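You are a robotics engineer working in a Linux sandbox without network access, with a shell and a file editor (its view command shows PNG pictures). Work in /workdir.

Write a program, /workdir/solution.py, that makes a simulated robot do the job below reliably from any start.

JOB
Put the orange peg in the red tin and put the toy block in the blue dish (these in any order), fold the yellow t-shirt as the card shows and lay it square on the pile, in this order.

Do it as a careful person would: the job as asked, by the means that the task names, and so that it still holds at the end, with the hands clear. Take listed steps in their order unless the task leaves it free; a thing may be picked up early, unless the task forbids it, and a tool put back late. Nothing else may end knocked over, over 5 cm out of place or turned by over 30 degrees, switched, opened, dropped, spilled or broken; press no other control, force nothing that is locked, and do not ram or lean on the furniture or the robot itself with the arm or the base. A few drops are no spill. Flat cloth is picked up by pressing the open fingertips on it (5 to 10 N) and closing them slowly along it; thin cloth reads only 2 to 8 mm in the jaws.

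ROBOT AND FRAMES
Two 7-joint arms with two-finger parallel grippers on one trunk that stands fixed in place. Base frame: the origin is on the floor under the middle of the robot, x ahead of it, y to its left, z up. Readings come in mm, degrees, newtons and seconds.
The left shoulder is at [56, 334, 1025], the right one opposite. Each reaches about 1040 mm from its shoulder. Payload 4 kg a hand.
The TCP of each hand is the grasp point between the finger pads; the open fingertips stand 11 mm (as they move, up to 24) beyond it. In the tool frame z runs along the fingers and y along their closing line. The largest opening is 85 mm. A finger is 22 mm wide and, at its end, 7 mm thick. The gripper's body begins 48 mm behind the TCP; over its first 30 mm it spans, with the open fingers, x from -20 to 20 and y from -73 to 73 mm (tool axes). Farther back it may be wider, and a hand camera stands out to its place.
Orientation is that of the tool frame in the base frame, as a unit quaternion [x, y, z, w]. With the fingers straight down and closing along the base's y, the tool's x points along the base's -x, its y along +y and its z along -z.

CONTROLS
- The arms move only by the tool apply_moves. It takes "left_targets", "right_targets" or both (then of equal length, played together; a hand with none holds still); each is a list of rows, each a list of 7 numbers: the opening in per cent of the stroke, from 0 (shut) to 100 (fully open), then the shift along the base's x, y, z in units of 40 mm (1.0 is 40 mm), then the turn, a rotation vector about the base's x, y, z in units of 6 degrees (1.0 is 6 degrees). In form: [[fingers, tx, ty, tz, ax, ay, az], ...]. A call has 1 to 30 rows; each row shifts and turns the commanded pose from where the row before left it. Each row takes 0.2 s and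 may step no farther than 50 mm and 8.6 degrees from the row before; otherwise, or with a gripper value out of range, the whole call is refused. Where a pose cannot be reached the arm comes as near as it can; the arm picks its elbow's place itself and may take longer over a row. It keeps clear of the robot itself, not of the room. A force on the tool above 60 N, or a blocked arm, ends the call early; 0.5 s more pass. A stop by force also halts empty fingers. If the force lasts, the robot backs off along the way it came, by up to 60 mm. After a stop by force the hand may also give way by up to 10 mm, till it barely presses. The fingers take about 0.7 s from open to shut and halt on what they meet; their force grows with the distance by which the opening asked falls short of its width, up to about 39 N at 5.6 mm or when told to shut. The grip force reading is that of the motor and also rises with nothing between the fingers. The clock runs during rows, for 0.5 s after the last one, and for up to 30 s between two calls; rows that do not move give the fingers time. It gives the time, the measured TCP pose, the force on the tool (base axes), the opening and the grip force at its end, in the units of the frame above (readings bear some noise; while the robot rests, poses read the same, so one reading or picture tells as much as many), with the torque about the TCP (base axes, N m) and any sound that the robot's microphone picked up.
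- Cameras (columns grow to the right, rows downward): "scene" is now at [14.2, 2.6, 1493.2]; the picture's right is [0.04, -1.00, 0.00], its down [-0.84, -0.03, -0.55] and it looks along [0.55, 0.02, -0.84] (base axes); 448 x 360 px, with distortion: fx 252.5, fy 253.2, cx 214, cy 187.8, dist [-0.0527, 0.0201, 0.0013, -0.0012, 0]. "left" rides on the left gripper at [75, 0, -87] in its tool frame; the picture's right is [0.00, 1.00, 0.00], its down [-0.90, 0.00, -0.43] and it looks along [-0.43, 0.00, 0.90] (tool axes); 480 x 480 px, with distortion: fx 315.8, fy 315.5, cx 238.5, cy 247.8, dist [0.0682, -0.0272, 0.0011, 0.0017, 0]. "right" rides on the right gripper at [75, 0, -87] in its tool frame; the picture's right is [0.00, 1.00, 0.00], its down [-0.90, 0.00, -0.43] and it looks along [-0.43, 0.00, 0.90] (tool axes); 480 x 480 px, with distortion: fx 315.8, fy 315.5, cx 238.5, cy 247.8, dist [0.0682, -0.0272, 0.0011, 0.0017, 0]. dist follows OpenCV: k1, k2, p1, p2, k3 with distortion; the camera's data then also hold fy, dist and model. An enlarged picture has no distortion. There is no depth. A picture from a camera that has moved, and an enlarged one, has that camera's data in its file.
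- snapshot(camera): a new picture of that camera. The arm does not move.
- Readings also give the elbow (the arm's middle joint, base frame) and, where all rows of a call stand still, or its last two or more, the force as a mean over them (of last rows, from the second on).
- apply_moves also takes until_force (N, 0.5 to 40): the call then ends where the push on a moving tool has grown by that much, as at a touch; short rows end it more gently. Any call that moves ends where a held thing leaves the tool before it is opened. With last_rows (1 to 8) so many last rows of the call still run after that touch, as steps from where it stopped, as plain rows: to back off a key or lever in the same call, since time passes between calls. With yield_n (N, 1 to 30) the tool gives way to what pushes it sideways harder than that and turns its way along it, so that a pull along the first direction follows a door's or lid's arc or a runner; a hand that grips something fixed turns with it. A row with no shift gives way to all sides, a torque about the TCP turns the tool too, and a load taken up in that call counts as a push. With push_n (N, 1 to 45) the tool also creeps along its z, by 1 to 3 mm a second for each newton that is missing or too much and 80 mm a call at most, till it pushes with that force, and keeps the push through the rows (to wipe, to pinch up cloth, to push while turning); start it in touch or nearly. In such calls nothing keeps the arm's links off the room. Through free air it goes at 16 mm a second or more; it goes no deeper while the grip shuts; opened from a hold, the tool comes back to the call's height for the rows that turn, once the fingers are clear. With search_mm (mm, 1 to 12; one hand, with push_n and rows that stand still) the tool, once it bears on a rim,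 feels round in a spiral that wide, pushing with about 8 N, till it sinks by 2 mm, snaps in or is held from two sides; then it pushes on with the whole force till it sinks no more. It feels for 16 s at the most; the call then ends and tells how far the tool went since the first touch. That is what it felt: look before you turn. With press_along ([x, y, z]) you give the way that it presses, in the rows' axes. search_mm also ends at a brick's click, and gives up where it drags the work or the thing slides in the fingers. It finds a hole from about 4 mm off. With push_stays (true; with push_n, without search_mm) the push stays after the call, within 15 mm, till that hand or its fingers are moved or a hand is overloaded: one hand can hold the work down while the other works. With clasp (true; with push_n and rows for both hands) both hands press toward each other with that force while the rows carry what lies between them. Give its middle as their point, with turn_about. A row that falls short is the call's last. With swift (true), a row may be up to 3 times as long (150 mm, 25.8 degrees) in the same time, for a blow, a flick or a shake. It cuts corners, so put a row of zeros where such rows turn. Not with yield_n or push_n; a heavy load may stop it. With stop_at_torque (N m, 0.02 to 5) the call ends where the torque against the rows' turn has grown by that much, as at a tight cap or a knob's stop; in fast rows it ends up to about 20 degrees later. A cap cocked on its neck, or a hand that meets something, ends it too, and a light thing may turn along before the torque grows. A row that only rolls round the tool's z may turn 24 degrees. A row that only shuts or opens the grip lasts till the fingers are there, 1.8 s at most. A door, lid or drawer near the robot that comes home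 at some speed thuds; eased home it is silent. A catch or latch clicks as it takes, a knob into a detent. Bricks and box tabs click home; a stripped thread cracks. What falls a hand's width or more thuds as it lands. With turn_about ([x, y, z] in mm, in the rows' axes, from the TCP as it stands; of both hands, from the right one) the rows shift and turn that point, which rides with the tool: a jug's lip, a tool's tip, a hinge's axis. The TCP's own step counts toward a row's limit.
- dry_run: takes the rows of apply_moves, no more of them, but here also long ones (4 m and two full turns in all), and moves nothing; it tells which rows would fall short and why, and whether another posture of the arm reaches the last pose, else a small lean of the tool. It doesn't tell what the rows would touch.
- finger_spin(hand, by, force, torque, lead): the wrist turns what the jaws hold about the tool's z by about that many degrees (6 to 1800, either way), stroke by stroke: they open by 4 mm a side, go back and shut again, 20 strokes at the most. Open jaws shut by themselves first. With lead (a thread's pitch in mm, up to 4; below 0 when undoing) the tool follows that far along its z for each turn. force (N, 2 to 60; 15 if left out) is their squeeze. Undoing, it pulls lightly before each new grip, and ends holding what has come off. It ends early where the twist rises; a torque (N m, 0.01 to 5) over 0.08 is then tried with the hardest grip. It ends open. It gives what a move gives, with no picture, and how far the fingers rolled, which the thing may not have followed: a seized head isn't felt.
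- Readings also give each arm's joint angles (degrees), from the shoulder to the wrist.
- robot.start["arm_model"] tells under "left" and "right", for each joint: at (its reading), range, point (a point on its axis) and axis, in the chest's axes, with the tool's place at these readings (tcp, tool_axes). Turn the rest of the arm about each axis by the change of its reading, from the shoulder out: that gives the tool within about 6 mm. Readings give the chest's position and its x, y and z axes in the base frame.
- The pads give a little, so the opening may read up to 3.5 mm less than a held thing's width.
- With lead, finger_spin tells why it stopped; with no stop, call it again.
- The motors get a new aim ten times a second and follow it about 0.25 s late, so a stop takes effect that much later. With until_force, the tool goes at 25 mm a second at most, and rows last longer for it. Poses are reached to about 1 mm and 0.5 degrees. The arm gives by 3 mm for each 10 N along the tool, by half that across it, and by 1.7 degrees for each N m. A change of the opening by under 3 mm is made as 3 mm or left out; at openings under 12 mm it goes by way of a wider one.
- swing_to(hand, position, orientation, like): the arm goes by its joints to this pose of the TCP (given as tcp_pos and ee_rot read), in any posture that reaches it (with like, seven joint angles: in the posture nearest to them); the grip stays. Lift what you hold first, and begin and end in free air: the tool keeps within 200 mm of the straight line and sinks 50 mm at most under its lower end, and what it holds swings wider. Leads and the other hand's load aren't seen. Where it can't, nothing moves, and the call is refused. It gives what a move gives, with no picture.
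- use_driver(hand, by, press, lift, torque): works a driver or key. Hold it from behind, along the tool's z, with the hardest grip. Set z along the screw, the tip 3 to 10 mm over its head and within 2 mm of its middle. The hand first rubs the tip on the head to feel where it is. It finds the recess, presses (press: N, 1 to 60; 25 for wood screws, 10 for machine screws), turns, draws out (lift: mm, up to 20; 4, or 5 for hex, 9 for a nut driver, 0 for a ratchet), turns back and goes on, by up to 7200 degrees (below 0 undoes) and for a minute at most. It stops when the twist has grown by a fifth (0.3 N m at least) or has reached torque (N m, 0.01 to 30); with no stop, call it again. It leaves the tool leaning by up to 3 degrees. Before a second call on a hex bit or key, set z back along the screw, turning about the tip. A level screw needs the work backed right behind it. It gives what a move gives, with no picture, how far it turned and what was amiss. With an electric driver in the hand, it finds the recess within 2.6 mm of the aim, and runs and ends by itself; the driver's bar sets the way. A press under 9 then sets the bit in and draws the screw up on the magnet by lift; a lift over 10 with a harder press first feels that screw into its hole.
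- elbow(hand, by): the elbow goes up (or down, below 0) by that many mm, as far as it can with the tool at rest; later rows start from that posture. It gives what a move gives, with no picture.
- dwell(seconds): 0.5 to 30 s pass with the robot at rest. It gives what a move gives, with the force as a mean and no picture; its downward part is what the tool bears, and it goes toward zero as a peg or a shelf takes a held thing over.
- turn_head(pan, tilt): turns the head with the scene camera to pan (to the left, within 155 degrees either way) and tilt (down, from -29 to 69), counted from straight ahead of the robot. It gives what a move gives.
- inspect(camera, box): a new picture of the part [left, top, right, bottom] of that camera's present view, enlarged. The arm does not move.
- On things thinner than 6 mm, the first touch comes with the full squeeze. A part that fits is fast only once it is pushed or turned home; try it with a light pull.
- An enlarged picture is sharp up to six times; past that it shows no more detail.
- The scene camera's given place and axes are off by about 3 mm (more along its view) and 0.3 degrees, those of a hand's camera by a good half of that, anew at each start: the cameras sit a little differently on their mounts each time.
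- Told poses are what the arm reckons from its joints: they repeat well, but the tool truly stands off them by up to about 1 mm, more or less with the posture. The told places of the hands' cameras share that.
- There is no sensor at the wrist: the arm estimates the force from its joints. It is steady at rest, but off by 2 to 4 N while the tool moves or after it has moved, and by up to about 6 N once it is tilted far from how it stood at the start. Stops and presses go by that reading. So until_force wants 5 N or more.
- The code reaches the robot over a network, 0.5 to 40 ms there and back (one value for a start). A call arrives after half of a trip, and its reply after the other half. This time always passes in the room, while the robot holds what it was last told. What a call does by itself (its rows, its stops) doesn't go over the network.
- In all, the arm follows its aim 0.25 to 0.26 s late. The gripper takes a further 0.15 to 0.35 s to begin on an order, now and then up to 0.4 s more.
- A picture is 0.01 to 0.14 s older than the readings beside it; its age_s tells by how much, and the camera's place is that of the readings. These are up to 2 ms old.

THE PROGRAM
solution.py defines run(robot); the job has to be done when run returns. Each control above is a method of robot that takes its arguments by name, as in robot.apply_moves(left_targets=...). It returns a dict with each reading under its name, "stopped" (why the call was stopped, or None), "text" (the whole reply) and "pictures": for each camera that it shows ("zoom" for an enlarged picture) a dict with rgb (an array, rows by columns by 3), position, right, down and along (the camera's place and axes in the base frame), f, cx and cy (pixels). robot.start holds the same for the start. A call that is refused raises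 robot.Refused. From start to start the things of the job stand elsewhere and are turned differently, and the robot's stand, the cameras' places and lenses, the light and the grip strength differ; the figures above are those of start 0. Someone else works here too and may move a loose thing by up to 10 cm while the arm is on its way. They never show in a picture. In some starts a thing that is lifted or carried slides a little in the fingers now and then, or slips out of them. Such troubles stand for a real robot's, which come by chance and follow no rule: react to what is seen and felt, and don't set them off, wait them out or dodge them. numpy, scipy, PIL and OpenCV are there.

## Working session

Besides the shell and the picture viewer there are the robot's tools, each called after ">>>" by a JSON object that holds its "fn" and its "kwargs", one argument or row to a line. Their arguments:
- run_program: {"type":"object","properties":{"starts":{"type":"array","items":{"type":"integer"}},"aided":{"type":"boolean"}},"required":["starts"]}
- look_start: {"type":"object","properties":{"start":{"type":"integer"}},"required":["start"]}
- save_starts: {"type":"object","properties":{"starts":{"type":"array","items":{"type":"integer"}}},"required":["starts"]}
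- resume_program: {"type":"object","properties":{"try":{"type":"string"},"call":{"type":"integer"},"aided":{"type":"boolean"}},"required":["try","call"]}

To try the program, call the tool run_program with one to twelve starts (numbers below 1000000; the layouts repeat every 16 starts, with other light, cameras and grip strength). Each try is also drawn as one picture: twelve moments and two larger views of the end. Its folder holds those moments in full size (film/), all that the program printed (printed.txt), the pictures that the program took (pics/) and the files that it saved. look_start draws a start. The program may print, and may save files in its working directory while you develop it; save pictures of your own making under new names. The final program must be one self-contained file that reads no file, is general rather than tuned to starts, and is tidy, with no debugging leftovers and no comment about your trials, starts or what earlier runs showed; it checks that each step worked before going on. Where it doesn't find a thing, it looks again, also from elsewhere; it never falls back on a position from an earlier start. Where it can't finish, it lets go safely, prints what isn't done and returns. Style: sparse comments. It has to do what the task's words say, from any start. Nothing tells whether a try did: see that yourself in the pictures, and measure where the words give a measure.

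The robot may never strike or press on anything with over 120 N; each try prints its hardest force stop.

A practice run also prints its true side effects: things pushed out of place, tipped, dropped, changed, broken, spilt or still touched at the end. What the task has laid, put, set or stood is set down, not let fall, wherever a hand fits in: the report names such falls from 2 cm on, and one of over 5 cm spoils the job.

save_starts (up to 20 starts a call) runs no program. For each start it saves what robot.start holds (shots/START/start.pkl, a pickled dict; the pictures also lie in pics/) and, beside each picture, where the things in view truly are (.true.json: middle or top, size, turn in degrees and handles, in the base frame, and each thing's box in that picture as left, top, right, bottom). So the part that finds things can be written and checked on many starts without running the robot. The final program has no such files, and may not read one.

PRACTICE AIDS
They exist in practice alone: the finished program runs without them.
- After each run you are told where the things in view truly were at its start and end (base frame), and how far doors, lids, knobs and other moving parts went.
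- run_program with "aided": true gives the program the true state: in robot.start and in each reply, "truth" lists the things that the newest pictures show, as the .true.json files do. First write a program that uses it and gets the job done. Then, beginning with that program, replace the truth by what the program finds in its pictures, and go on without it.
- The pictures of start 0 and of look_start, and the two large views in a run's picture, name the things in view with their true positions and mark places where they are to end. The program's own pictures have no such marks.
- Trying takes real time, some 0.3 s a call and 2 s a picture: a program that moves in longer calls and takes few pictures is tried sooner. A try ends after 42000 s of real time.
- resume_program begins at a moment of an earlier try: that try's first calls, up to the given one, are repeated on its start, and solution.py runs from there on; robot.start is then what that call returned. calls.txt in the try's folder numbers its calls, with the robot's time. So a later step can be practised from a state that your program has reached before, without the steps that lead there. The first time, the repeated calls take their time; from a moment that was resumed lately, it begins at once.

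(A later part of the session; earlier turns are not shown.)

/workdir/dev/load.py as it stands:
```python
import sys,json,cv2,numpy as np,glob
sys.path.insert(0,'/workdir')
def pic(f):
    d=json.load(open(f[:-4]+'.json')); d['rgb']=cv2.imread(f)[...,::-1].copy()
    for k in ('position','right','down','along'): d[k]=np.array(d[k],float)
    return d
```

View /tmp/a.png

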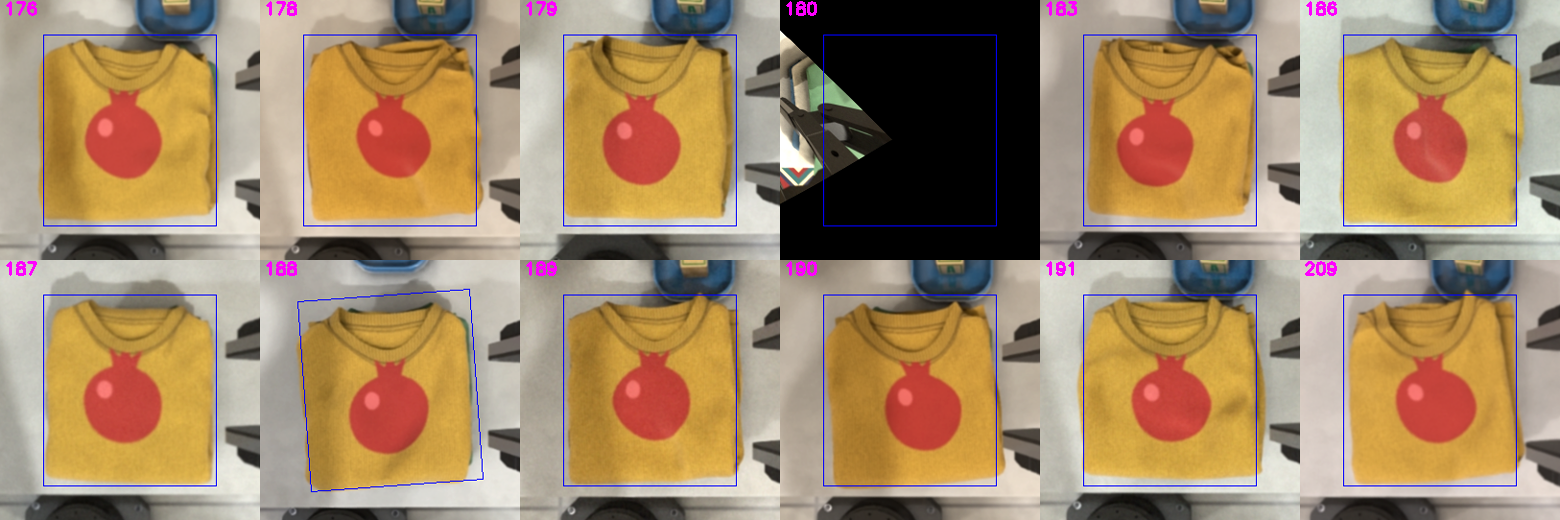

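```bash
cd /workdir && cmp solution.py dev/final_104.py && echo same; ls runs | tail -15; ls runs/104_start180 runs/104_start180/film runs/104_start180/pics | head -120; cat runs/104_start180/printed.txt; python3 dev/big.py 104:209 104:189 104:191
```

```text
same
103_start171
103_start172
103_start173
104_start176
104_start178
104_start179
104_start180
104_start183
104_start186
104_start187
104_start188
104_start189
104_start190
104_start191
104_start209
runs/104_start180:
calls.txt
film
film.png
pics
printed.txt
solution.py

runs/104_start180/film:
00_0s.png
01_16s.png
02_33s.png
03_43s.png
04_62s.png
05_79s.png
06_99s.png
07_119s.png
08_141s.png
09_157s.png
10_186s.png
11_210s.png

runs/104_start180/pics:
000_left.json
000_left.png
000_right.json
000_right.png
000_scene.json
000_scene.png
002_scene.json
002_scene.png
009_zoom.json
009_zoom.png
010_zoom.json
010_zoom.png
011_zoom.json
011_zoom.png
013_left.json
013_left.png
015_left.json
015_left.png
019_left.json
019_left.png
026_left.json
026_left.png
035_left.json
035_left.png
036_left.json
036_left.png
039_zoom.json
039_zoom.png
040_zoom.json
040_zoom.png
041_zoom.json
041_zoom.png
043_right.json
043_right.png
045_right.json
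045_right.png
049_right.json
049_right.png
057_right.json
057_right.png
066_right.json
066_right.png
067_right.json
067_right.png
069_zoom.json
069_zoom.png
072_right.json
072_right.png
074_right.json
074_right.png
076_zoom.json
076_zoom.png
077_zoom.json
077_zoom.png
078_zoom.json
078_zoom.png
079_zoom.json
079_zoom.png
084_left.json
084_left.png
085_right.json
085_right.png
102_zoom.json
102_zoom.png
103_zoom.json
103_zoom.png
108_left.json
108_left.png
120_zoom.json
120_zoom.png
125_left.json
125_left.png
137_zoom.json
137_zoom.png
138_zoom.json
138_zoom.png
143_right.json
143_right.png
155_zoom.json
155_zoom.png
159_right.json
159_right.png
171_zoom.json
171_zoom.png
Not done: folding the t-shirt on to the pile (the t-shirt no longer lies open).
```

```bash
cd /workdir && tail -50 runs/104_start180/calls.txt | cut -c1-260; wc -l solution.py parts/*.py
```

```text
93 127.1 s apply_moves
94 129.4 s apply_moves
95 130.6 s apply_moves
96 131.9 s apply_moves
97 133.8 s apply_moves
98 137.8 s apply_moves
99 137.8 s inspect
100 141.1 s apply_moves
101 142.0 s apply_moves
102 143.3 s apply_moves
103 143.4 s snapshot
104 144.7 s apply_moves
105 146.1 s apply_moves
106 148.0 s apply_moves
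107 148.7 s apply_moves
108 153.1 s apply_moves
109 154.2 s apply_moves
110 155.5 s apply_moves
111 157.4 s apply_moves
112 161.5 s apply_moves
113 161.5 s inspect
114 161.7 s inspect
115 165.8 s apply_moves
116 166.9 s apply_moves
117 168.3 s apply_moves
118 168.3 s snapshot
119 169.4 s apply_moves
120 170.8 s apply_moves
121 172.7 s apply_moves
122 173.4 s apply_moves
123 175.8 s apply_moves
124 176.9 s apply_moves
125 178.2 s apply_moves
126 181.0 s apply_moves
127 185.8 s apply_moves
128 185.8 s inspect
129 188.9 s apply_moves
130 190.1 s apply_moves
131 191.4 s apply_moves
132 191.4 s snapshot
133 192.8 s apply_moves
134 194.1 s apply_moves
135 196.5 s apply_moves
136 197.3 s apply_moves
137 201.4 s apply_moves
138 202.7 s apply_moves
139 204.1 s apply_moves
140 206.0 s apply_moves
141 209.9 s apply_moves
142 209.9 s inspect
  1263 solution.py
   220 parts/a.py
   243 parts/b.py
   180 parts/c.py
   557 parts/d.py
    22 parts/dev.py
    92 parts/e.py
  2577 total
```

View /tmp/b.png

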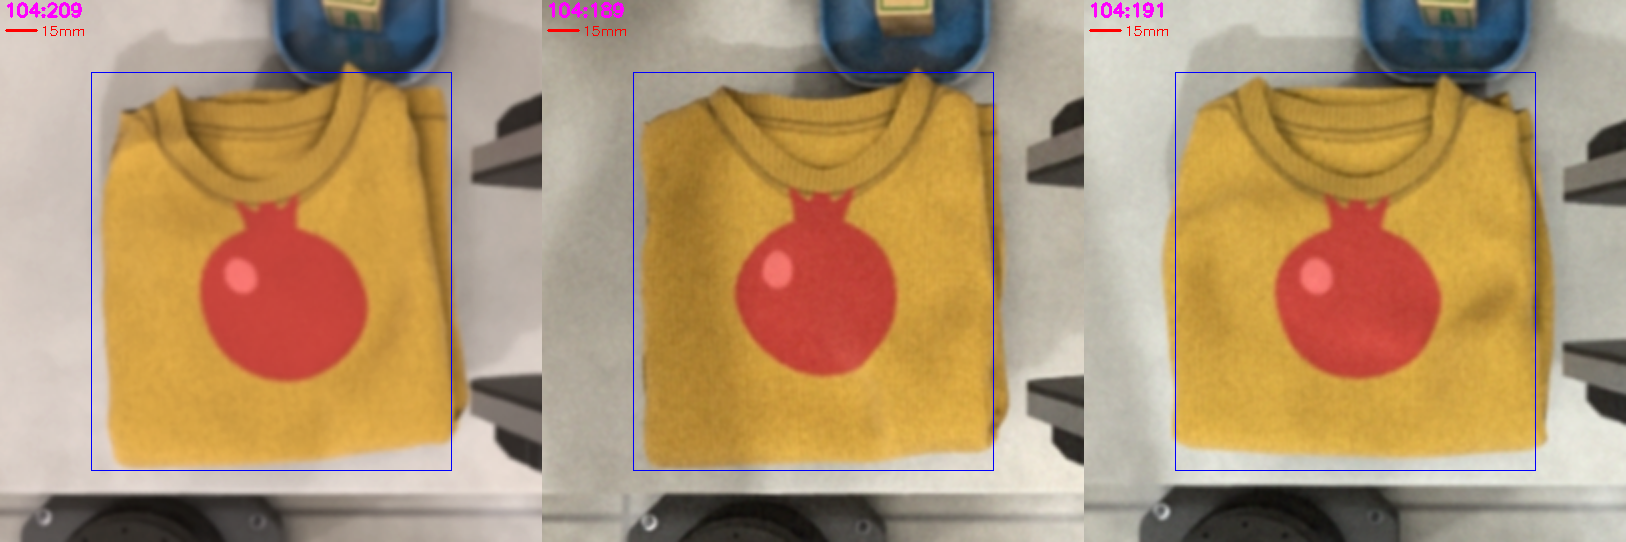

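View /workdir/runs/104_start180/film.png

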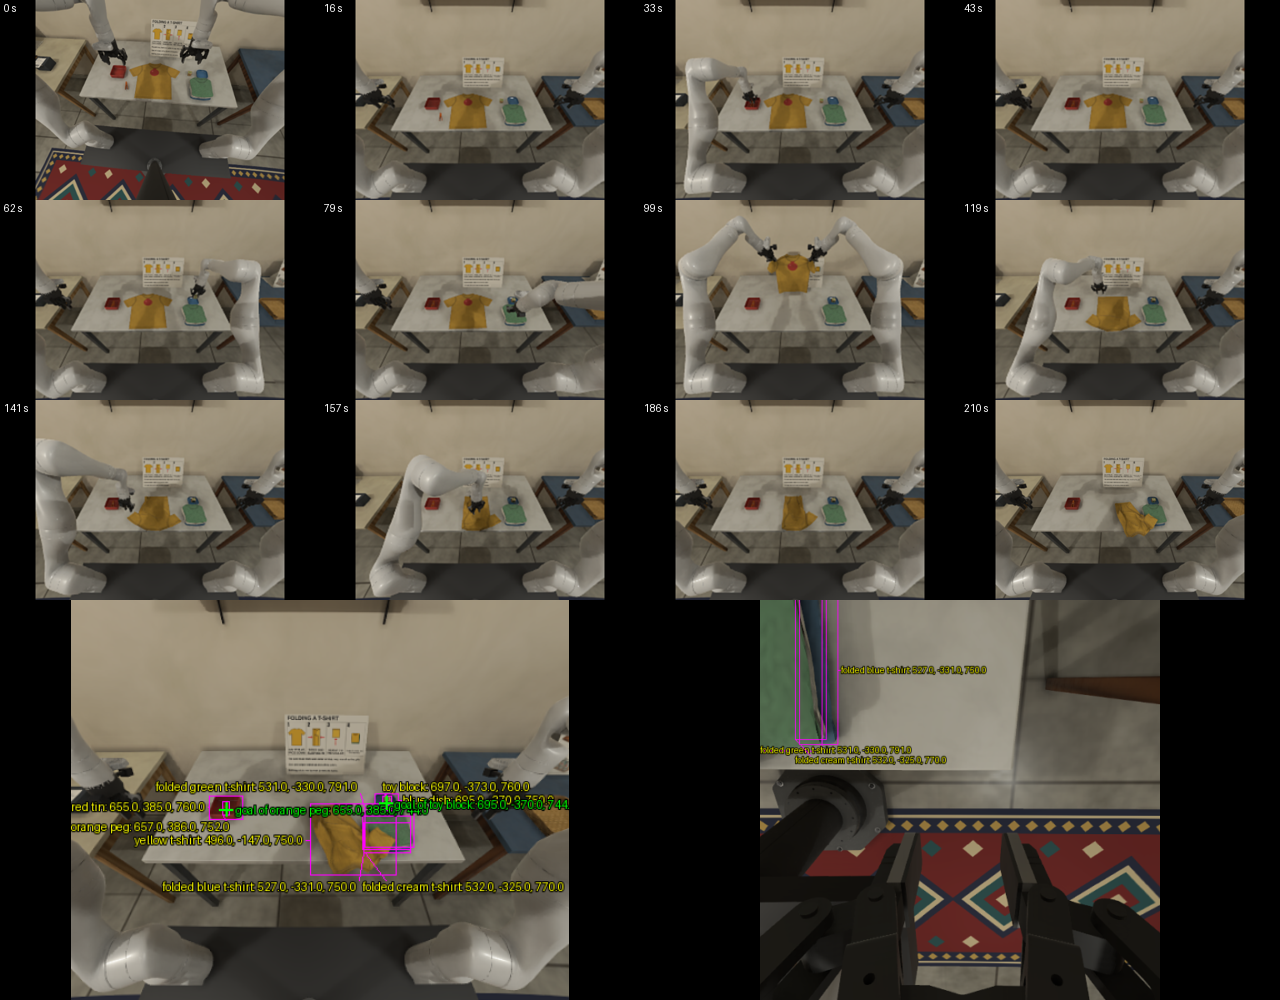

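```bash
cd /workdir && cat parts/d.py
```

```text
# Handling cloth

@dataclass
class Pinch:
    """A hold on the cloth's edge: the jaws close along `out`, which points off the cloth."""
    edge: np.ndarray
    out: np.ndarray
    facing: np.ndarray
    lean: float
    depth: float
    tilt: float = 0.0
    thickness: float = 3.0

    def rot(self):
        return attitude(self.facing, self.lean, self.tilt, -self.out)

    def spot(self):
        """The place that the fingers hold."""
        return level(self.edge - self.depth * self.out, TABLE + 1)

    def nib(self):
        """From the middle of the fingertips to their lowest part."""
        return self.rot().apply([-11 * min(1, self.lean / 20), 0, 0])

    def pose(self, spot):
        return spot - self.nib(), self.rot()

    def offset(self, picture):
        """How far out the cloth's edge is seen to lie, as near to the fingers as they leave it in sight."""
        plan = Plan(picture, self.edge, 90, TABLE + self.thickness)
        offsets = (edge_offset(plan, plan.shirt(), self.edge + ahead * self.facing, self.out) for ahead in (8, 20, 32))
        return next((offset for offset in offsets if offset is not None), None)

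    def reaching(self, hand, *spots):
        """The same hold, leaning as far as the arm needs to get to these spots."""
        return replace(self, lean=max(least_lean(hand, spot + 8 * self.facing, self.facing, self.lean, self.tilt,
                                                 -self.out) for spot in spots))

    def mirrored(self, line, normal, **changes):
        """The same hold once the cloth is folded along a line."""
        def mirror(v):
            return v - 2 * (v @ normal) * normal
        return replace(self, edge=line + mirror(self.edge - line), out=mirror(self.out), facing=mirror(self.facing),
                       **changes)


def sideways(out, toward):
    return across(out) * np.sign(across(out) @ toward)


def press(rig, hands, newtons):
    """The push to ask for, allowing for what the force reads in free air."""
    return {"push_n": newtons + float(np.clip(np.mean([rig.force(hand)[2] for hand in hands]), -1, 3)),
            "press_along": [0, 0, -1]}


def pinch(rig, pinches, aim, newtons):
    """Press the open fingers on the cloth and shut them; False if its edge is not where it was."""
    gaps = {hand: p.depth + 9 for hand, p in pinches.items()}

    def above(hand, height):
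        p = pinches[hand]
        return p.pose(p.spot() + p.out * gaps[hand] / 2 + Z * (p.thickness + height))

    rig.jaws(gaps)
    rig.travel({hand: above(hand, 40) for hand in pinches}, TABLE + 50)
    if aim:
        offsets = [p.offset(rig.snapshot(hand)) for hand, p in pinches.items()]
        note(rig, f"offset {offsets}")
        if None in offsets or max(np.abs(offsets)) > 28:
            return False
        error = np.linalg.pinv([p.out for p in pinches.values()]) @ offsets
        for p in pinches.values():
            p.edge = p.edge + error
    rig.go({hand: [above(hand, 18), above(hand, 2)] for hand in pinches}, 16)
    push = press(rig, pinches, newtons)
    rig.jaws(gaps, 4, **push)
    note(rig, "down")
    # The inner finger stays where it is, so that the shirt isn't dragged.
    rig.send({hand: [(gaps[hand] * k / 5, -p.out * gaps[hand] / 10, STILL) for k in range(4, -1, -1)]
              + [(0, STILL, STILL)] * 2 for hand, p in pinches.items()}, **push)
    note(rig, "shut")
    rig.shift({hand: Z * 10 for hand in pinches})
    return True


def take(rig, pinches, aim=True, newtons=7, wanted=0):
    """Pinch the cloth's edge with each hand, and again with one that holds nothing or less than `wanted`."""
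    rig.travel({hand: p.pose(p.spot() + Z * 90 - 40 * level(p.rot().apply(Z))) for hand, p in pinches.items()},
               TABLE + 100)
    empty = pinches
    for least in (wanted, wanted, 0, 0):
        if not pinch(rig, empty, aim, newtons):
            break
        empty = {hand: p for hand, p in pinches.items() if not rig.holds(hand) or rig.width(hand) < least}
        if not empty:
            return True
        note(rig, "MISS")
        for p in empty.values():
            p.depth += 4
    note(rig, "NOT TAKEN")
    let_go(rig, {hand: p.out for hand, p in pinches.items()}, 20)
    return False


def carry(rig, poses, step=25.0):
    """Follow a list of hand -> pose, past any that is out of reach; False if the cloth got away."""
    hands = list(poses[0])

    def miss(pose):
        return max(np.linalg.norm(rig.tip(hand) - pose[hand][0]) for hand in hands)

    rest = poses
    while rest and not rig.move({hand: [pose[hand] for pose in rest] for hand in hands}, step):
        if rig.now["stopped"] or not rig.holds(*hands):
            break
        rest = rest[np.argmin([miss(pose) for pose in rest]) + 1:]
    if rig.holds(*hands) and miss(poses[-1]) > 25:
        raise Trouble("an arm could not carry the cloth")
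    return rig.holds(*hands)


def let_go(rig, ways, sweep, slack=11):
    """Open a little and brush the cloth's edge flat, each hand along its way."""
    rig.jaws({hand: min(rig.width(hand) + slack, 85) for hand in ways})
    rig.move({hand: [(rig.tip(hand) + way * sweep, None),
                     (within_reach(hand, rig.tip(hand) + way * (sweep + 8) + Z * 50, rig.rot(hand)), None)]
              for hand, way in ways.items()}, 18)
    rig.shake(*ways)


def arch(rig, pinches, ends, height, bow=0.9):
    """Poses that carry the pinched edges over a fold, to where `ends` have them."""
    poses = [{} for _ in range(9)]
    for hand, p in pinches.items():
        q, rot = ends[hand], rig.rot(hand)
        start = level(rig.tip(hand) + p.nib(), TABLE)
        way, spin = q.spot() - start, (q.rot() * rot.inv()).as_rotvec()
        for pose, k in zip(poses, np.linspace(0.2, 1, 9)):
            rise = bow * np.linalg.norm(way) / 2 * np.sin(np.pi * k) + k * height
            tip = start + way * (1 - np.cos(np.pi * k)) / 2 + Z * rise - p.nib() - k * (q.nib() - p.nib())
            now = Rotation.from_rotvec(spin * k) * rot
            pose[hand] = within_reach(hand, tip, now), now
    return poses


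def stroke(rig, middle, axis, forward, outward):
    """Touch the cloth lightly on both sides of middle, and draw it outward and, by hand -> mm, along axis."""
    paths = {}
    for hand, side in SIDE.items():
        facing = heading(bearing(axis) - side * 85)
        spot = middle + side * 52 * across(axis)
        p = Pinch(spot, sideways(facing, axis), facing, 36, 0).reaching(hand, spot + 25 * axis + Z * 30)
        paths[hand] = [p.pose(spot + Z * 30), p.pose(spot)]
    gaps = {hand: 30 for hand in SIDE}
    rig.jaws(gaps)
    rig.travel({hand: path[0] for hand, path in paths.items()})
    rig.go(paths, 20)
    push = press(rig, SIDE, 3)
    rig.jaws(gaps, 6, **push)
    note(rig, "stroke")
    rig.shift({hand: forward[hand] * axis + side * outward * across(axis) for hand, side in SIDE.items()}, 5, **push)
    rig.shift({hand: Z * 40 for hand in SIDE})


def brush(rig, paths, gap=3):
    """Pass the fingers along paths close by the cloth, to turn back what is out of place."""
    rig.jaws({hand: gap for hand in paths})
    rig.travel({hand: path[0] for hand, path in paths.items()})
    rig.go(paths, 12)
    rig.shake(*paths)


# The t-shirt

FOLD_BULGE = 5
HEM_TO_COLLAR_TIPS = 36
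FOLDED_LENGTH = 208
HANGING_ROOM = 55
CUFF_SLACK = 7


def scene_plan(rig, middle):
    rig.park()
    return Plan(rig.survey(middle, 270), middle, 330)


def plan_from_above(rig, middle, z, height):
    rig.park("left")
    return Plan(look_down(rig, "right", middle, 100, height, Y), middle, 280, z)


def outline_from_above(rig, middle, z):
    """The box round the shirt and its points, from higher up if it isn't all in sight."""
    found = None
    for height in (310, 360, 400):
        plan = plan_from_above(rig, middle, z, height)
        mask = plan.shirt()
        cloth, cut = plan.points(mask), plan.points(morph(mask, cv2.MORPH_DILATE, 3) & ~plan.seen)
        if len(cloth) > 10000:
            found = box_round(cloth).along(X), cloth
            if not len(cut):
                break
            middle = 0.8 * cloth.mean(0) + 0.2 * cut.mean(0)
    if not found:
        raise Trouble("the t-shirt was lost from sight")
    return found


def spread_shirt(rig, middle):
    """The pose of the shirt, which has to lie open."""
    for _ in range(2):
        shirt = fit_shirt(scene_plan(rig, middle))
        note(rig, f"shirt {shirt}")
        if shirt and shirt.match > 0.82:
            return shirt
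        middle = outline_from_above(rig, middle, CLOTH)[0].middle
    raise Trouble("the t-shirt does not lie open")


def turn_face_down(rig, shirt, lane, edge):
    """Hang the shirt by its sleeves and lay it back toward the robot, the collar just over the table's edge."""
    pinches = {}
    for hand, side in SIDE.items():
        inward = unit(shirt.at(SHOULDER, side) - shirt.at(CUFF_TOP, side))
        p = Pinch(shirt.at(SHOULDER, side) - 35 * inward, sideways(inward, shirt.axis), inward, 20, depth=34, tilt=3)
        pinches[hand] = p.reaching(hand, p.spot() + 20 * p.out + Z * 40)
    if not take(rig, pinches):
        return
    spots = [rig.tip(hand) + p.nib() for hand, p in pinches.items()]
    half = np.linalg.norm(spots[0] - spots[1]) / 2
    drop = np.mean([(spot - p.edge) @ shirt.axis for spot, p in zip(spots, pinches.values())]) + SHOULDER[0] - 16
    near = edge - 30 + COLLAR[0] - drop
    far = near + drop + 55

    def both(x, height, lean=26, tilt=0, wider=5, swing=0):
        while True:
            rots = {hand: attitude(heading(-side * (90 + swing)), lean, tilt) for hand, side in SIDE.items()}
            poses = {hand: ([x, lane + SIDE[hand] * (half + wider), TABLE + height] + rot.apply([10, 0, 0]), rot)
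                     for hand, rot in rots.items()}
            if tilt > 60 or max(stretch(hand, *poses[hand]) for hand in SIDE) < REACH:
                return poses
            tilt += 1

    if carry(rig, [{hand: (rig.tip(hand) - 15 * X + 55 * Z, None) for hand in SIDE}, both(min(far - 105, 680), 235),
                   both(far - 40, drop + 30), both(far, drop + 30)], 35):
        rig.now = rig.robot.dwell(seconds=1.5)
        # Dragging the hem spreads its corners; the last swing of the jaws tips the collar toward the robot.
        carry(rig, [both(far - 10, drop), both(far - 70, drop - 25), both(far - 130, drop - 60),
                    both(far - 205, drop - 130, 20), both(near + 65, 66, 14, 0, 9), both(near + 15, 18, 8, 5, 9),
                    both(near + 5, 9, 8, 10, 9, 5), both(near + 2, 8, 8, 18, 9, 24)], 49)
    note(rig, "low")
    if not rig.holds(*SIDE):
        set_everything_down(rig)
        return
    let_go(rig, {hand: heading(180 - side * 45) for hand, side in SIDE.items()}, 40, 14)
    rig.shift({hand: 60 * X + 60 * Z for hand in SIDE})


def brush_collar(rig, shirt):
    paths = {}
    for hand, side in SIDE.items():
        rot = attitude(-shirt.out(side), 36)
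        line = level(shirt.hem, TABLE) + 48 * shirt.out(side) + rot.apply([11, 0, 0])
        paths[hand] = [(line + along * shirt.axis + height * Z, rot)
                       for along, height in ((215, 30), (220, 7), (272, 7), (295, 25), (330, 45))]
    brush(rig, paths)


def brush_sleeve(rig, shirt, hand):
    start, tip = (level(shirt.at(point, SIDE[hand]), TABLE) for point in ((255, 95), CUFF_TOP))
    rot = attitude(sideways(unit(tip - start), X))
    brush(rig, {hand: [(start + k * (tip - start) + height * Z, rot)
                       for k, height in ((0, 30), (0.05, 12), (0.5, 10), (1, 10), (1.1, 45))]})


def beside(plan, shirt, side):
    """The cloth's points in the shirt's own measures: from the hem, and out to one side."""
    return (plan.points(plan.shirt()) - shirt.hem) @ np.stack([shirt.axis, shirt.out(side)], 1)


def cuff_pinch(shirt, side, sleeve):
    """A pinch near the tip of a sleeve that lies beside the shirt."""
    tip, low = (sleeve[np.argmax(sleeve @ way)] for way in ((0.28, 0.96), (-0.5, 0.87)))
    way = unit(CUFF_LOW - CUFF_TOP + 2 * (low - tip))
    edge = tip + way * (21 if sleeve[:, 1].max() > CUFF_TOP[1] - 25 else 12)
    axes = np.stack([shirt.axis, shirt.out(side)])
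    return Pinch(shirt.hem + edge @ axes, sideways(way @ axes, axes[1]), way @ axes, 0, depth=21)


def tuck(rig, hand, place, out, bulge):
    """Roll a fold that stands out from its place back in."""
    p = Pinch(place, out, sideways(out, X), 0, 0)
    spots = [level(place + aside * out, TABLE + height) for aside, height in
             ((bulge + 22, 30), (bulge + 20, 5), (7, 6), (-15, 13), (-40, 19), (-45, 45))]
    brush(rig, {hand: [p.reaching(hand, *spots).pose(spot) for spot in spots]})


def fold_side(rig, shirt, hand, half):
    """Fold one side in, first near the hem and then by the cuff."""
    side, out, middle = SIDE[hand], shirt.out(SIDE[hand]), shirt.at((200, 0))
    line, error, flat = shirt.hem + half * out, np.zeros(3), None
    for _ in range(6):
        own = beside(scene_plan(rig, middle), shirt, side)
        sleeve, seam = own[own[:, 0] > 170], own[np.abs(own[:, 0] - 45) < 8, 1]
        if not (len(sleeve) and len(seam)):
            raise Trouble("the t-shirt no longer lies open")
        flat = flat or cuff_pinch(shirt, side, sleeve)
        note(rig, f"side {seam.max():.0f} {sleeve[:, 1].max():.0f}")
        if seam.max() > half + 38:
            seen = shirt.hem + 45 * shirt.axis + seam.max() * out
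            p = Pinch(seen, out, sideways(out, X), 0, depth=27)
            q = p.mirrored(line, out, tilt=10)
            p.lean = max(p.reaching(hand, p.spot() + Z * 40).lean,
                         q.reaching(hand, q.spot() + 15 * q.out + Z * 20).lean)
            if take(rig, {hand: p}):
                error = p.edge - seen
                q = p.mirrored(line + error - 5 * out, out, tilt=10)
                carry(rig, arch(rig, {hand: p}, {hand: q}, 10))
                let_go(rig, {hand: q.out}, 12, slack=22)
        elif sleeve[:, 1].max() > half + 40:
            p = cuff_pinch(shirt, side, sleeve)
            p.edge = p.edge + error
            if take(rig, {hand: p}):
                q = replace(flat, edge=flat.edge + error).mirrored(line + error + CUFF_SLACK * out, out, depth=p.depth)
                carry(rig, arch(rig, {hand: p}, {hand: q}, 10 if side > 0 else 15))
                let_go(rig, {hand: q.out}, 10, slack=22)
        else:
            return
    raise Trouble("a side of the t-shirt could not be folded in")


def straighten_side(rig, shirt, hand, half):
    """Tuck a folded side in at its middle, and then wherever it bulges."""
    out, along, bulge = shirt.out(SIDE[hand]), 130, 20
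    for _ in range(4):
        tuck(rig, hand, shirt.hem + along * shirt.axis + half * out, out, bulge)
        own = beside(scene_plan(rig, shirt.at((200, 0))), shirt, SIDE[hand])
        own = own[own[:, 0] < 320]
        bulge = own[:, 1].max(initial=0) - half
        note(rig, f"bulge {bulge:.0f}")
        if bulge < 9:
            return
        along = max(20, np.median(own[own[:, 1] > half + bulge - 2, 0]))
        note(rig, f"TUCK {bulge:.0f} at {along:.0f}")
    if bulge > 25:
        raise Trouble("a side of the t-shirt does not stay folded")


def end_pinches(box, cloth, end, band, apart, slant, **style):
    """Two pinches on one end (1 far, -1 near) of the folded shirt."""
    pinches = {}
    for hand, side in SIDE.items():
        way, aside = box.axis * end, across(box.axis) * side
        own = (cloth - box.middle) @ np.stack([way, aside], 1)
        ends = np.concatenate([half[half[:, 0] > half[:, 0].max() - band, 1]
                               for half in (own[own[:, 1] > 0], own[own[:, 1] < 0])])
        v = (ends.min() + ends.max()) / 2 + min(apart, box.width - 45) / 2
        u = own[np.abs(own[:, 1] - v + 6) < 12, 0].max(initial=0)
        out = way * np.cos(np.radians(slant)) + aside * np.sin(np.radians(slant))
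        p = Pinch(box.middle + u * way + v * aside, out, sideways(out, -aside), **style)
        p.edge = p.edge + p.depth * (out @ aside) * aside
        pinches[hand] = p
    return pinches


def collar_offsets(rig, expected, axis):
    """How far each side of the collar's end lies from where it is expected, as the hands see it."""
    axes, views = np.stack([axis, across(axis)]), []
    for camera in SIDE:
        plan = Plan(rig.snapshot(camera), expected, 130)
        patches = [plan.points(blob) for blob in blobs(plan.mask("shirt"), 2)]
        if sum(map(len, patches)) > 1000:
            own = (np.concatenate(patches) - expected) @ axes.T
            own = own[np.argsort(own[:, 0])]
            own = own[own[:, 0] < own[15, 0] + 42]
            middle = (own[:, 1].min() + own[:, 1].max()) / 2
            tips = np.array([own[side * (own[:, 1] - middle) >= 0][:30].mean(0) for side in SIDE.values()])
            tips[:, 1] = (tips[:, 1].mean() + middle) / 2
            views.append(tips)
    offsets = np.mean(views, 0) if views else np.zeros((2, 2))
    common = offsets.mean(0)
    return dict(zip(SIDE, (np.clip(common, (-20, -30), (20, 30)) + np.clip(offsets - common, -5, 5)) @ axes))


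def fold_hem(rig, box, cloth, edge):
    """Draw the collar on to the table and bring the hem up to it."""
    spine = level(np.linalg.eigh(np.cov(cloth[:, :2].T))[1][:, 1])
    box = replace(box, axis=spine * np.sign(spine[0]))
    for slant in range(8, 52, 2):
        pinches = end_pinches(box, cloth, 1, band=50, apart=130, slant=slant, lean=38, depth=26, tilt=3, thickness=6)
        if all(stretch(hand, *p.pose(p.spot() + p.out * 18 + Z * 45)) < REACH for hand, p in pinches.items()):
            break
    if not take(rig, pinches, aim=False, wanted=2):
        return
    hem = np.mean([p.edge for p in pinches.values()], 0)
    collar = hem - box.axis * (COLLAR[0] - 7)
    draw = box.axis * max(0, edge + 42 - collar[0])
    ends = {}
    for hand, p in pinches.items():
        ends[hand] = q = p.mirrored((hem + collar + HEM_TO_COLLAR_TIPS * box.axis) / 2, box.axis, tilt=10)
        q.edge = q.edge + draw + across(box.axis) * SIDE[hand]
    drawn = {hand: (rig.tip(hand) + draw + Z * 10, turn(-Y, draw[0] / 4) * rig.rot(hand)) for hand in SIDE}
    if carry(rig, [drawn], 15) and carry(rig, arch(rig, pinches, ends, 34, 0.98)):
        offsets = collar_offsets(rig, collar + draw, box.axis)
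        note(rig, f"collar {offsets}")
        rig.shift({hand: offset - Z * 14 for hand, offset in offsets.items()}, 10)
        let_go(rig, {hand: q.out for hand, q in ends.items()}, 22)
    else:
        set_everything_down(rig)


def layer_dropped(rig, axis):
    """True if cloth droops on the near side of the raised hands."""
    middle = (rig.tip("left") + rig.tip("right")) / 2
    plan = Plan(rig.survey(middle - 50 * axis, 130), middle, 130, middle[2])
    cloth = plan.points(morph(plan.mask("shirt"), cv2.MORPH_OPEN, 2))
    note(rig, f"behind {np.count_nonzero((middle - cloth) @ axis > 35)}")
    return np.count_nonzero((middle - cloth) @ axis > 35) > 700


def fold_overhang(rig, pile):
    """How far the shirt's fold stands out over the pile's near edge."""
    near = pile.middle - pile.axis * pile.length / 2
    plan = Plan(rig.survey(near, 120), near, 120, near[2] + 3)
    return edge_offset(plan, plan.shirt(), near, -pile.axis, 70, 55) or 0


def drape(rig, pile, poses, length):
    """Lay the hanging shirt over the pile's near edge, draw it on and brush its collar end forward."""
    def arc(room):
        # It is laid only a little short: cloth can't be pushed back, and a long overhang drags the pile along.
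        angles, radii = np.radians([0, 18, 34, 47, 62, 73, 82]), length - np.array([32, 30, 22, 17, 16, 16, 16])
        return [poses(-room, length + 25, 10), poses(-room, length - 30, 10),
                *(poses(r * np.sin(a), r * np.cos(a), 10 + 20 * np.sin(a)) for a, r in zip(angles, radii))]

    if carry(rig, arc(HANGING_ROOM)) and fold_overhang(rig, pile) < -8:
        note(rig, "AGAIN")
        # The fold has landed on top of the pile, where it gets tucked under.
        length -= 8
        carry(rig, [poses(0.65 * length, 0.65 * length, 20), poses(30, length + 33, 10), *arc(HANGING_ROOM + 25)])
    forward = length - 17
    for _ in range(6):
        over = fold_overhang(rig, pile)
        note(rig, f"laid {over}")
        if over <= 0:
            break
        forward = min(forward + max(over + 2, 6), length + 28)
        carry(rig, [poses(forward, 19, 30)], 8)
    carry(rig, [poses(forward, 12, 10)])
    rig.jaws({hand: 3 * rig.width(hand) + 10 for hand in SIDE})
    for _ in range(5):
        forward += 11
        rig.move({hand: [pose] for hand, pose in poses(forward, 12, 10).items()})
        if fold_overhang(rig, pile) < -10:
            break
    rig.move({hand: [pose] for hand, pose in poses(forward + 10, 62, 0).items()}, 18)
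    rig.shake(*SIDE)


def turn_on_to_pile(rig, box, cloth, pile, edge, tilt):
    """Hang the folded shirt by its shoulders and lay it on the pile, away from the robot; False if it stayed."""
    # The longer the folded shirt, the farther back its hem lies, and the pinch has to take that too.
    depth = np.clip(box.length - 147, 54, 70)
    pinches = end_pinches(box, cloth, -1, band=5, apart=92, slant=3, lean=36, depth=depth, tilt=tilt, thickness=8)
    for p in pinches.values():
        overhang = max(0, edge + 18 - p.edge[0])
        p.edge, p.depth = p.edge - overhang * p.out, max(30, p.depth - overhang)
    if not take(rig, pinches, aim=False, newtons=8):
        return False
    grips = {hand: rig.tip(hand) + p.nib() - box.middle for hand, p in pinches.items()}
    drop = box.length / 2 - np.mean([grip @ box.axis for grip in grips.values()])
    fold, top = box.middle + box.axis * box.length / 2, pile.middle[2]
    near = pile.middle - pile.axis * pile.length / 2

    def both(base, axis, forward, z, k, trail=0):
        """The hands `forward` of the fold's place `base`, k of the way through their turn, the fingers trailing."""
        poses = {}
        for hand, p in pinches.items():
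            facing = heading(bearing(axis) - SIDE[hand] * (93 - 11 * k))
            aside = grips[hand] @ across(box.axis) + SIDE[hand] * 3 * k
            spot = level(base + forward * axis + aside * across(axis), z)
            q = replace(p, facing=facing, out=sideways(facing, -axis), tilt=p.tilt * max(0, 1 - 1.5 * k) - trail)
            q = q.reaching(hand, spot + Z * 8)
            if q.lean > 46 and trail > 0:
                return both(base, axis, forward, z, k, trail - 2)
            poses[hand] = q.pose(spot)
        return poses

    def raised(degrees):
        a = np.radians(degrees)
        return both(fold, box.axis, -drop * np.cos(a), TABLE + 5 + 0.95 * drop * np.sin(a), degrees / 180)

    def on_pile(forward, height, trail):
        return both(near, pile.axis, forward, top + height, 1, trail)

    if not carry(rig, [raised(15), raised(30)]) or layer_dropped(rig, box.axis):
        back = [raised(15), both(fold, box.axis, 8 - drop, TABLE + 14, 0)]
        rig.go({hand: [pose[hand] for pose in back] for hand in SIDE}, 20)
        let_go(rig, {hand: p.out for hand, p in pinches.items()}, 30)
        note(rig, "PUT BACK")
        return False
    hanging = FOLDED_LENGTH - (box.length - drop)
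    if not carry(rig, [raised(50), raised(75), both(fold, box.axis, -30, top + hanging + 25, 0.7),
                       on_pile(-HANGING_ROOM, hanging + 25, 10)]):
        raise Trouble("the folded t-shirt slipped from the fingers")
    drape(rig, pile, on_pile, hanging)
    return True


def shirt_on_pile(rig, pile):
    """The shirt's points and box in the pile's axes, and its overhang: near and right, then far and left."""
    rig.park()
    plan = plan_from_above(rig, pile.middle, pile.middle[2] + 10, 380)
    cloth, red = plan.points(plan.shirt()), plan.points(plan.mask("red"))
    if len(cloth) < 10000 or np.count_nonzero(pile.distance(red) == 0) < 800:
        raise Trouble("the t-shirt does not lie front up on the pile")
    own = (cloth - pile.middle) @ np.stack([pile.axis, across(pile.axis), Z], 1)
    over = np.array([-own.min(0), own.max(0)])[:, :2] - (pile.length / 2, pile.width / 2)
    note(rig, f"look {over.ravel().round()}")
    return own, box_round(own).along(X), over


def pat(rig, pile, own, side, short):
    """Push what hangs over one side of the pile back on to it, stopping `short` of its edge."""
    out, beyond = side * across(pile.axis), side * own[:, 1] - pile.width / 2
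    along = np.clip(np.median(own[beyond > beyond.max() - 4, 0]), -45, 45)
    place = pile.middle + along * pile.axis + pile.width / 2 * out
    clear, rot = beyond.max() + 27, attitude(across(pile.axis))
    steps = (clear, 40), (clear, -10), (22, -10), (16, 0), (short, 1), (short + 12, 3), (clear, 50)
    brush(rig, {"right": [(place + aside * out + height * Z, rot) for aside, height in steps]}, 55)


def finish_on_pile(rig, pile):
    """Stroke the shirt smooth, pat it square with the pile, and check its size, edges and shape."""
    own, box, over = shirt_on_pile(rig, pile)
    for outward in (16 if box.width < pile.width + 12 else 6, 3, 3):
        ahead = np.clip(8 + (over[0, 0] - over[1, 0]) / 2, 0, 22)
        forward = {hand: ahead + side * np.clip(1.5 * bearing(box.axis), -13, 13) for hand, side in SIDE.items()}
        stroke(rig, pile.middle + 15 * pile.axis + 19 * Z, pile.axis, forward, outward)
        own, box, over = shirt_on_pile(rig, pile)
        if over[0, 0] - over[1, 0] < 14 and abs(bearing(box.axis)) < 6:
            break
    for _ in range(3):
        right, left = over[:, 1]
        if max(right, left) < 9 or abs(left - right) < 5:
            break
        pat(rig, pile, own, np.sign(left - right), np.clip((right + left) / 2 - 8, 0, 8))
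        own, box, over = shirt_on_pile(rig, pile)
    off = np.abs([*over, (box.length - pile.length, box.width - pile.width)]).max()
    if off > 25:
        raise Trouble(f"the t-shirt lies on the pile, but its size or an edge is {off:.0f} mm off")
    if over.max() > 15:
        raise Trouble(f"the t-shirt lies on the pile, but it sticks out by {over.max():.0f} mm")
    if len(own) < 0.87 * box.length * box.width:
        raise Trouble("the t-shirt lies on the pile, but it is not square")
```

```bash
cd /workdir && cat parts/a.py | sed -n 1,220p; cat dev/h.sh; cat parts/dev.py; cat dev/mk.sh
```

```text
"""Put the peg in the tin and the block in the dish, then fold the t-shirt on to the pile."""
from contextlib import suppress
from dataclasses import dataclass, replace

import cv2
import numpy as np
from scipy import ndimage, optimize
from scipy.spatial.transform import Rotation

SIDE = {"left": 1, "right": -1}
X, Y, Z = np.eye(3)
STILL = np.zeros(3)
TABLE = 740.0
CLOTH = TABLE + 3
VESSEL_FLOOR = 4.0
PILE_ROUNDING = 12.0
NEAREST = 380.0
FINGERTIP = np.array([0, 0, 24.0])
MM_PER_PERCENT = 0.85
REACH = 708
POSTURE = [-35, 20, -5, 92, 2, 68, 30]


class Trouble(Exception):
    """A step that could not be done."""


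# Geometry

def unit(v):
    return np.asarray(v, float) / np.linalg.norm(v)


def level(p, z=0.0):
    return np.array([p[0], p[1], z], float)


def across(v):
    return np.cross(Z, v)


def heading(degrees):
    return np.array([np.cos(np.radians(degrees)), np.sin(np.radians(degrees)), 0])


def bearing(v):
    return np.degrees(np.arctan2(v[1], v[0]))


def turn(axis, degrees):
    return Rotation.from_rotvec(unit(axis) * degrees, degrees=True)


def attitude(facing, lean=0.0, tilt=0.0, toward=X):
    """Fingers down with the camera on the `facing` side, swung that way by lean and `toward` by tilt."""
    facing = unit(level(facing))
    down = Rotation.from_matrix(np.stack([facing, np.cross(-Z, facing), -Z], 1))
    return turn(np.cross(-Z, toward), tilt) * turn(np.cross(-Z, facing), lean) * down


def stretch(hand, tip, rot):
    """Distance from the shoulder to the wrist with the fingertips at tip."""
    return np.linalg.norm(tip - rot.apply([0, 0, 334]) - [56, 334 * SIDE[hand], 1025])


def least_lean(hand, tip, facing, least=0, tilt=0.0, toward=X):
    """The smallest lean with which the hand gets to tip."""
    leans = np.arange(least, 66.0)
    spans = np.array([stretch(hand, tip, attitude(facing, a, tilt, toward)) for a in leans])
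    return leans[np.argmax(spans < REACH)] if spans.min() < REACH else leans[spans.argmin()]


# Motion

class Rig:
    """The robot, moved by waypoints of its fingertips."""

    def __init__(self, robot):
        self.robot = robot
        self.now = robot.start
        self.gap = {hand: min(85.0, self.width(hand)) for hand in SIDE}
        self.scene = None
        self.squint = Rotation.identity()

    def rot(self, hand):
        return Rotation.from_quat(self.now[hand + "_ee_rot"])

    def tip(self, hand):
        return self.now[hand + "_tcp_pos"] + self.rot(hand).apply(FINGERTIP)

    def width(self, hand):
        return self.now[hand + "_gripper_width"]

    def force(self, hand):
        return np.array(self.now[hand + "_ft_force"])

    def holds(self, *hands):
        return all(self.gap[hand] == 0 and self.width(hand) > 1.1 for hand in hands)

    def send(self, rows, **options):
        """rows: hand -> [(opening in mm, shift, turn in degrees)]. True if they all ran."""
        targets = {hand + "_targets": [[float(min(100, gap / MM_PER_PERCENT)), *map(float, shift / 40),
                                        *map(float, spin / 6)] for gap, shift, spin in own]
                   for hand, own in rows.items()}
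        self.now = self.robot.apply_moves(**targets, **options)
        self.gap.update({hand: own[-1][0] for hand, own in rows.items()})
        return not self.now["stopped"] and "out of reach" not in self.now["text"]

    def move(self, paths, step=45.0, **options):
        """paths: hand -> equally many (tip, rotation or None). True if the hands got there."""
        rows = {hand: [] for hand in paths}
        at = {hand: (self.tip(hand), self.rot(hand)) for hand in paths}
        for goals in zip(*paths.values()):
            legs = {}
            for hand, (tip, rot) in zip(paths, goals):
                tip0, rot0 = at[hand]
                rot = rot0 if rot is None else rot
                shift = tip - rot.apply(FINGERTIP) - tip0 + rot0.apply(FINGERTIP)
                legs[hand] = shift, (rot * rot0.inv()).as_rotvec(degrees=True)
                at[hand] = tip, rot
            n = max(int(max(np.linalg.norm(shift) / step, np.linalg.norm(spin) / 8)) + 1
                    for shift, spin in legs.values())
            for hand, (shift, spin) in legs.items():
                rows[hand] += [(self.gap[hand], shift / n, spin / n)] * n
        count = len(next(iter(rows.values())))
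        return all(self.send({hand: own[i:i + 30] for hand, own in rows.items()}, **options)
                   for i in range(0, count, 30))

    def go(self, paths, step=45.0):
        """Like move, for moves that have to arrive."""
        if not self.move(paths, step):
            if max(np.linalg.norm(self.tip(hand) - path[-1][0]) for hand, path in paths.items()) > 8:
                raise Trouble("an arm could not make its move")

    def shift(self, shifts, step=45.0, **options):
        return self.move({hand: [(self.tip(hand) + by, None)] for hand, by in shifts.items()}, step, **options)

    def jaws(self, gaps, rows=1, **options):
        return self.send({hand: [(gap, STILL, STILL)] * rows for hand, gap in gaps.items()}, **options)

    def shake(self, *hands):
        """Brisk strokes up and down, which free cloth that clings to a finger."""
        strokes = [(40, Z * rise, STILL) for rise in (-25, 0, 55, 0, -55, 0, 55)]
        self.send({hand: strokes for hand in hands}, swift=True)

    def travel(self, goals, height=TABLE + 140):
        """Through free air to hand -> (tip, rotation), the camera turning by way of the far side."""
        paths = {}
        for hand, (tip, rot) in goals.items():
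            here = self.tip(hand)
            start, end = level(here, max(here[2], height)), level(tip, max(tip[2], height))
            first, last = (bearing(r.apply(X)) for r in (self.rot(hand), rot))
            half = (rot * self.rot(hand).inv()).as_rotvec() / 2
            middle = Rotation.from_rotvec(half) * self.rot(hand)
            if abs(first - last) > 150:
                middle = attitude(heading((first + last) / 2))
            paths[hand] = [(within_reach(hand, start, self.rot(hand)), None),
                           (within_reach(hand, (start + end) / 2, middle), middle),
                           (within_reach(hand, end, rot), rot), (tip, rot)]
        self.go(paths)

    def park(self, *hands):
        goals = {hand: rest_pose(hand) for hand in hands or SIDE}
        goals = {hand: pose for hand, pose in goals.items() if np.linalg.norm(self.tip(hand) - pose[0]) > 15}
        try:
            if goals:
                self.travel(goals)
        except Trouble:
            if self.now["stopped"]:
                raise
        for hand, (tip, _) in goals.items():
            if (np.abs(np.subtract(self.now[hand + "_joint angles"], POSTURE)).max() > 65
                    or np.linalg.norm(self.tip(hand) - tip) > 15):
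                note(self, f"q {hand} {np.round(self.now[hand + '_joint angles'])}")
                self.unwind(hand)

    def unwind(self, hand):
        """To the resting place in the usual posture, whatever the wrist's present turn."""
        tip, rot = rest_pose(hand)
        self.shift({hand: Z * max(0, tip[2] - self.tip(hand)[2])})
        try:
            self.now = self.robot.swing_to(hand=hand, position=(tip - rot.apply(FINGERTIP)).tolist(),
                                           orientation=rot.as_quat().tolist(), like=POSTURE)
        except self.robot.Refused:
            self.travel({hand: (tip, rot)})

    def snapshot(self, camera):
        return self.robot.snapshot(camera=camera)["pictures"][camera]

    def survey(self, middle, half):
        """An enlarged scene picture of a square of the table."""
        corners = [level(middle, z) + [dx, dy, 0] for dx in (-half, half) for dy in (-half, half)
                   for z in (TABLE, TABLE + 60)]
        pixels = project(self.scene, np.array(corners))
        size = self.scene["rgb"].shape[1::-1]
        box = np.r_[np.clip(pixels.min(0), 0, size), np.clip(pixels.max(0) + 1, 0, size)]
        picture = self.robot.inspect(camera="scene", box=[int(v) for v in box])["pictures"]["zoom"]
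        return {**picture, **{axis: self.squint.apply(picture[axis]) for axis in ("right", "down", "along")}}

    def align(self, seen, measured):
        """Correct the scene camera's axes by a point that a hand's camera has measured."""
        if np.linalg.norm(seen - measured) < 20:
            rays = [unit(point - self.scene["position"]) for point in (seen, measured)]
            self.squint = Rotation.from_rotvec(np.cross(*rays)) * self.squint


def rest_pose(hand):
    return np.array([430, 560 * SIDE[hand], TABLE + 230]), attitude(X)


def within_reach(hand, tip, rot):
    """tip, drawn level toward or away from the shoulder as far as the arm needs."""
    for _ in range(40):
        span = stretch(hand, tip, rot)
        if 270 < span < 715:
            break
        out = unit(level(tip - rot.apply([0, 0, 334]) - [56, 334 * SIDE[hand], 0]))
        tip = tip + out * (5 if span <= 270 else -5)
    return tip

#!/bin/bash
# harness: stdin defines exp(rig)
cd /workdir; cat parts/{a,b,c,d,e,dev}.py > solution.py
cat >> solution.py
cat >> solution.py <<'P'

def see(rig, middle, half=110, tag="see"):
    note(rig, tag); return rig.survey(np.array(middle, float), half)
def run(robot):
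    rig = Rig(robot); rig.gap = {h: 0 if rig.width(h) < 14 else rig.width(h) for h in SIDE}
    rig.scene = rig.snapshot("scene")
    exp(rig)
P
python3 -c "import ast;ast.parse(open('solution.py').read())"

import time
np.set_printoptions(precision=2, suppress=True)
T0 = time.time()
def setup(robot):
    k = PICK(robot) % len(VARIANTS)
    globals().update(VARIANTS[k]); open("log.txt", "a").write(f"variant {k} \n")
def PICK(robot):
    return int(round(robot.start["pictures"]["left"]["f"] * 10 + robot.start["pictures"]["scene"]["f"] * 10))
def note(rig, tag):
    n = rig.now; i = lambda v: [int(round(x)) for x in v]
    open("log.txt", "a").write(" ".join([f"{tag} t={n['t']} rt={time.time()-T0:.0f}", "STOP " + str(n["stopped"])[:100] if n["stopped"] else ""]
        + [f"| {h[0]} {i(rig.tip(h))} F{i(rig.force(h))} w{rig.width(h)}" for h in SIDE if np.linalg.norm(rig.tip(h)-rest_pose(h)[0])>15]) + "\n")
def peek(rig, *cams):
    for c in cams: rig.snapshot(c)
_send = Rig.send
def _logged(self, rows, **o):
    ok = _send(self, rows, **o)
    if (not ok and "until_force" not in o) or "heard" in self.now["text"] or "sound" in self.now["text"]:
        note(self, "!! " + " / ".join(l[:160] for l in self.now["text"].splitlines() if any(w in l for w in ("short", "sound", "heard", "slid", "reach"))) + " q" + str([[int(a) for a in self.now[h+"_joint angles"]] for h in rows]))
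    return ok
Rig.send = _logged
#!/bin/bash
# usage: mk.sh '[dict(..), dict(..)]' (development build) | mk.sh final
cd /workdir
if [ "$1" = final ]; then cat parts/{a,b,c,d,e}.py | grep -vE '^\s*(note\(|setup\()' > solution.py
else cat parts/{a,b,c,d,e,dev}.py > solution.py; echo "VARIANTS = ${1:-[{\}]}" >> solution.py; fi
python3 -c "import ast;ast.parse(open('solution.py').read())"; wc -l solution.py
```

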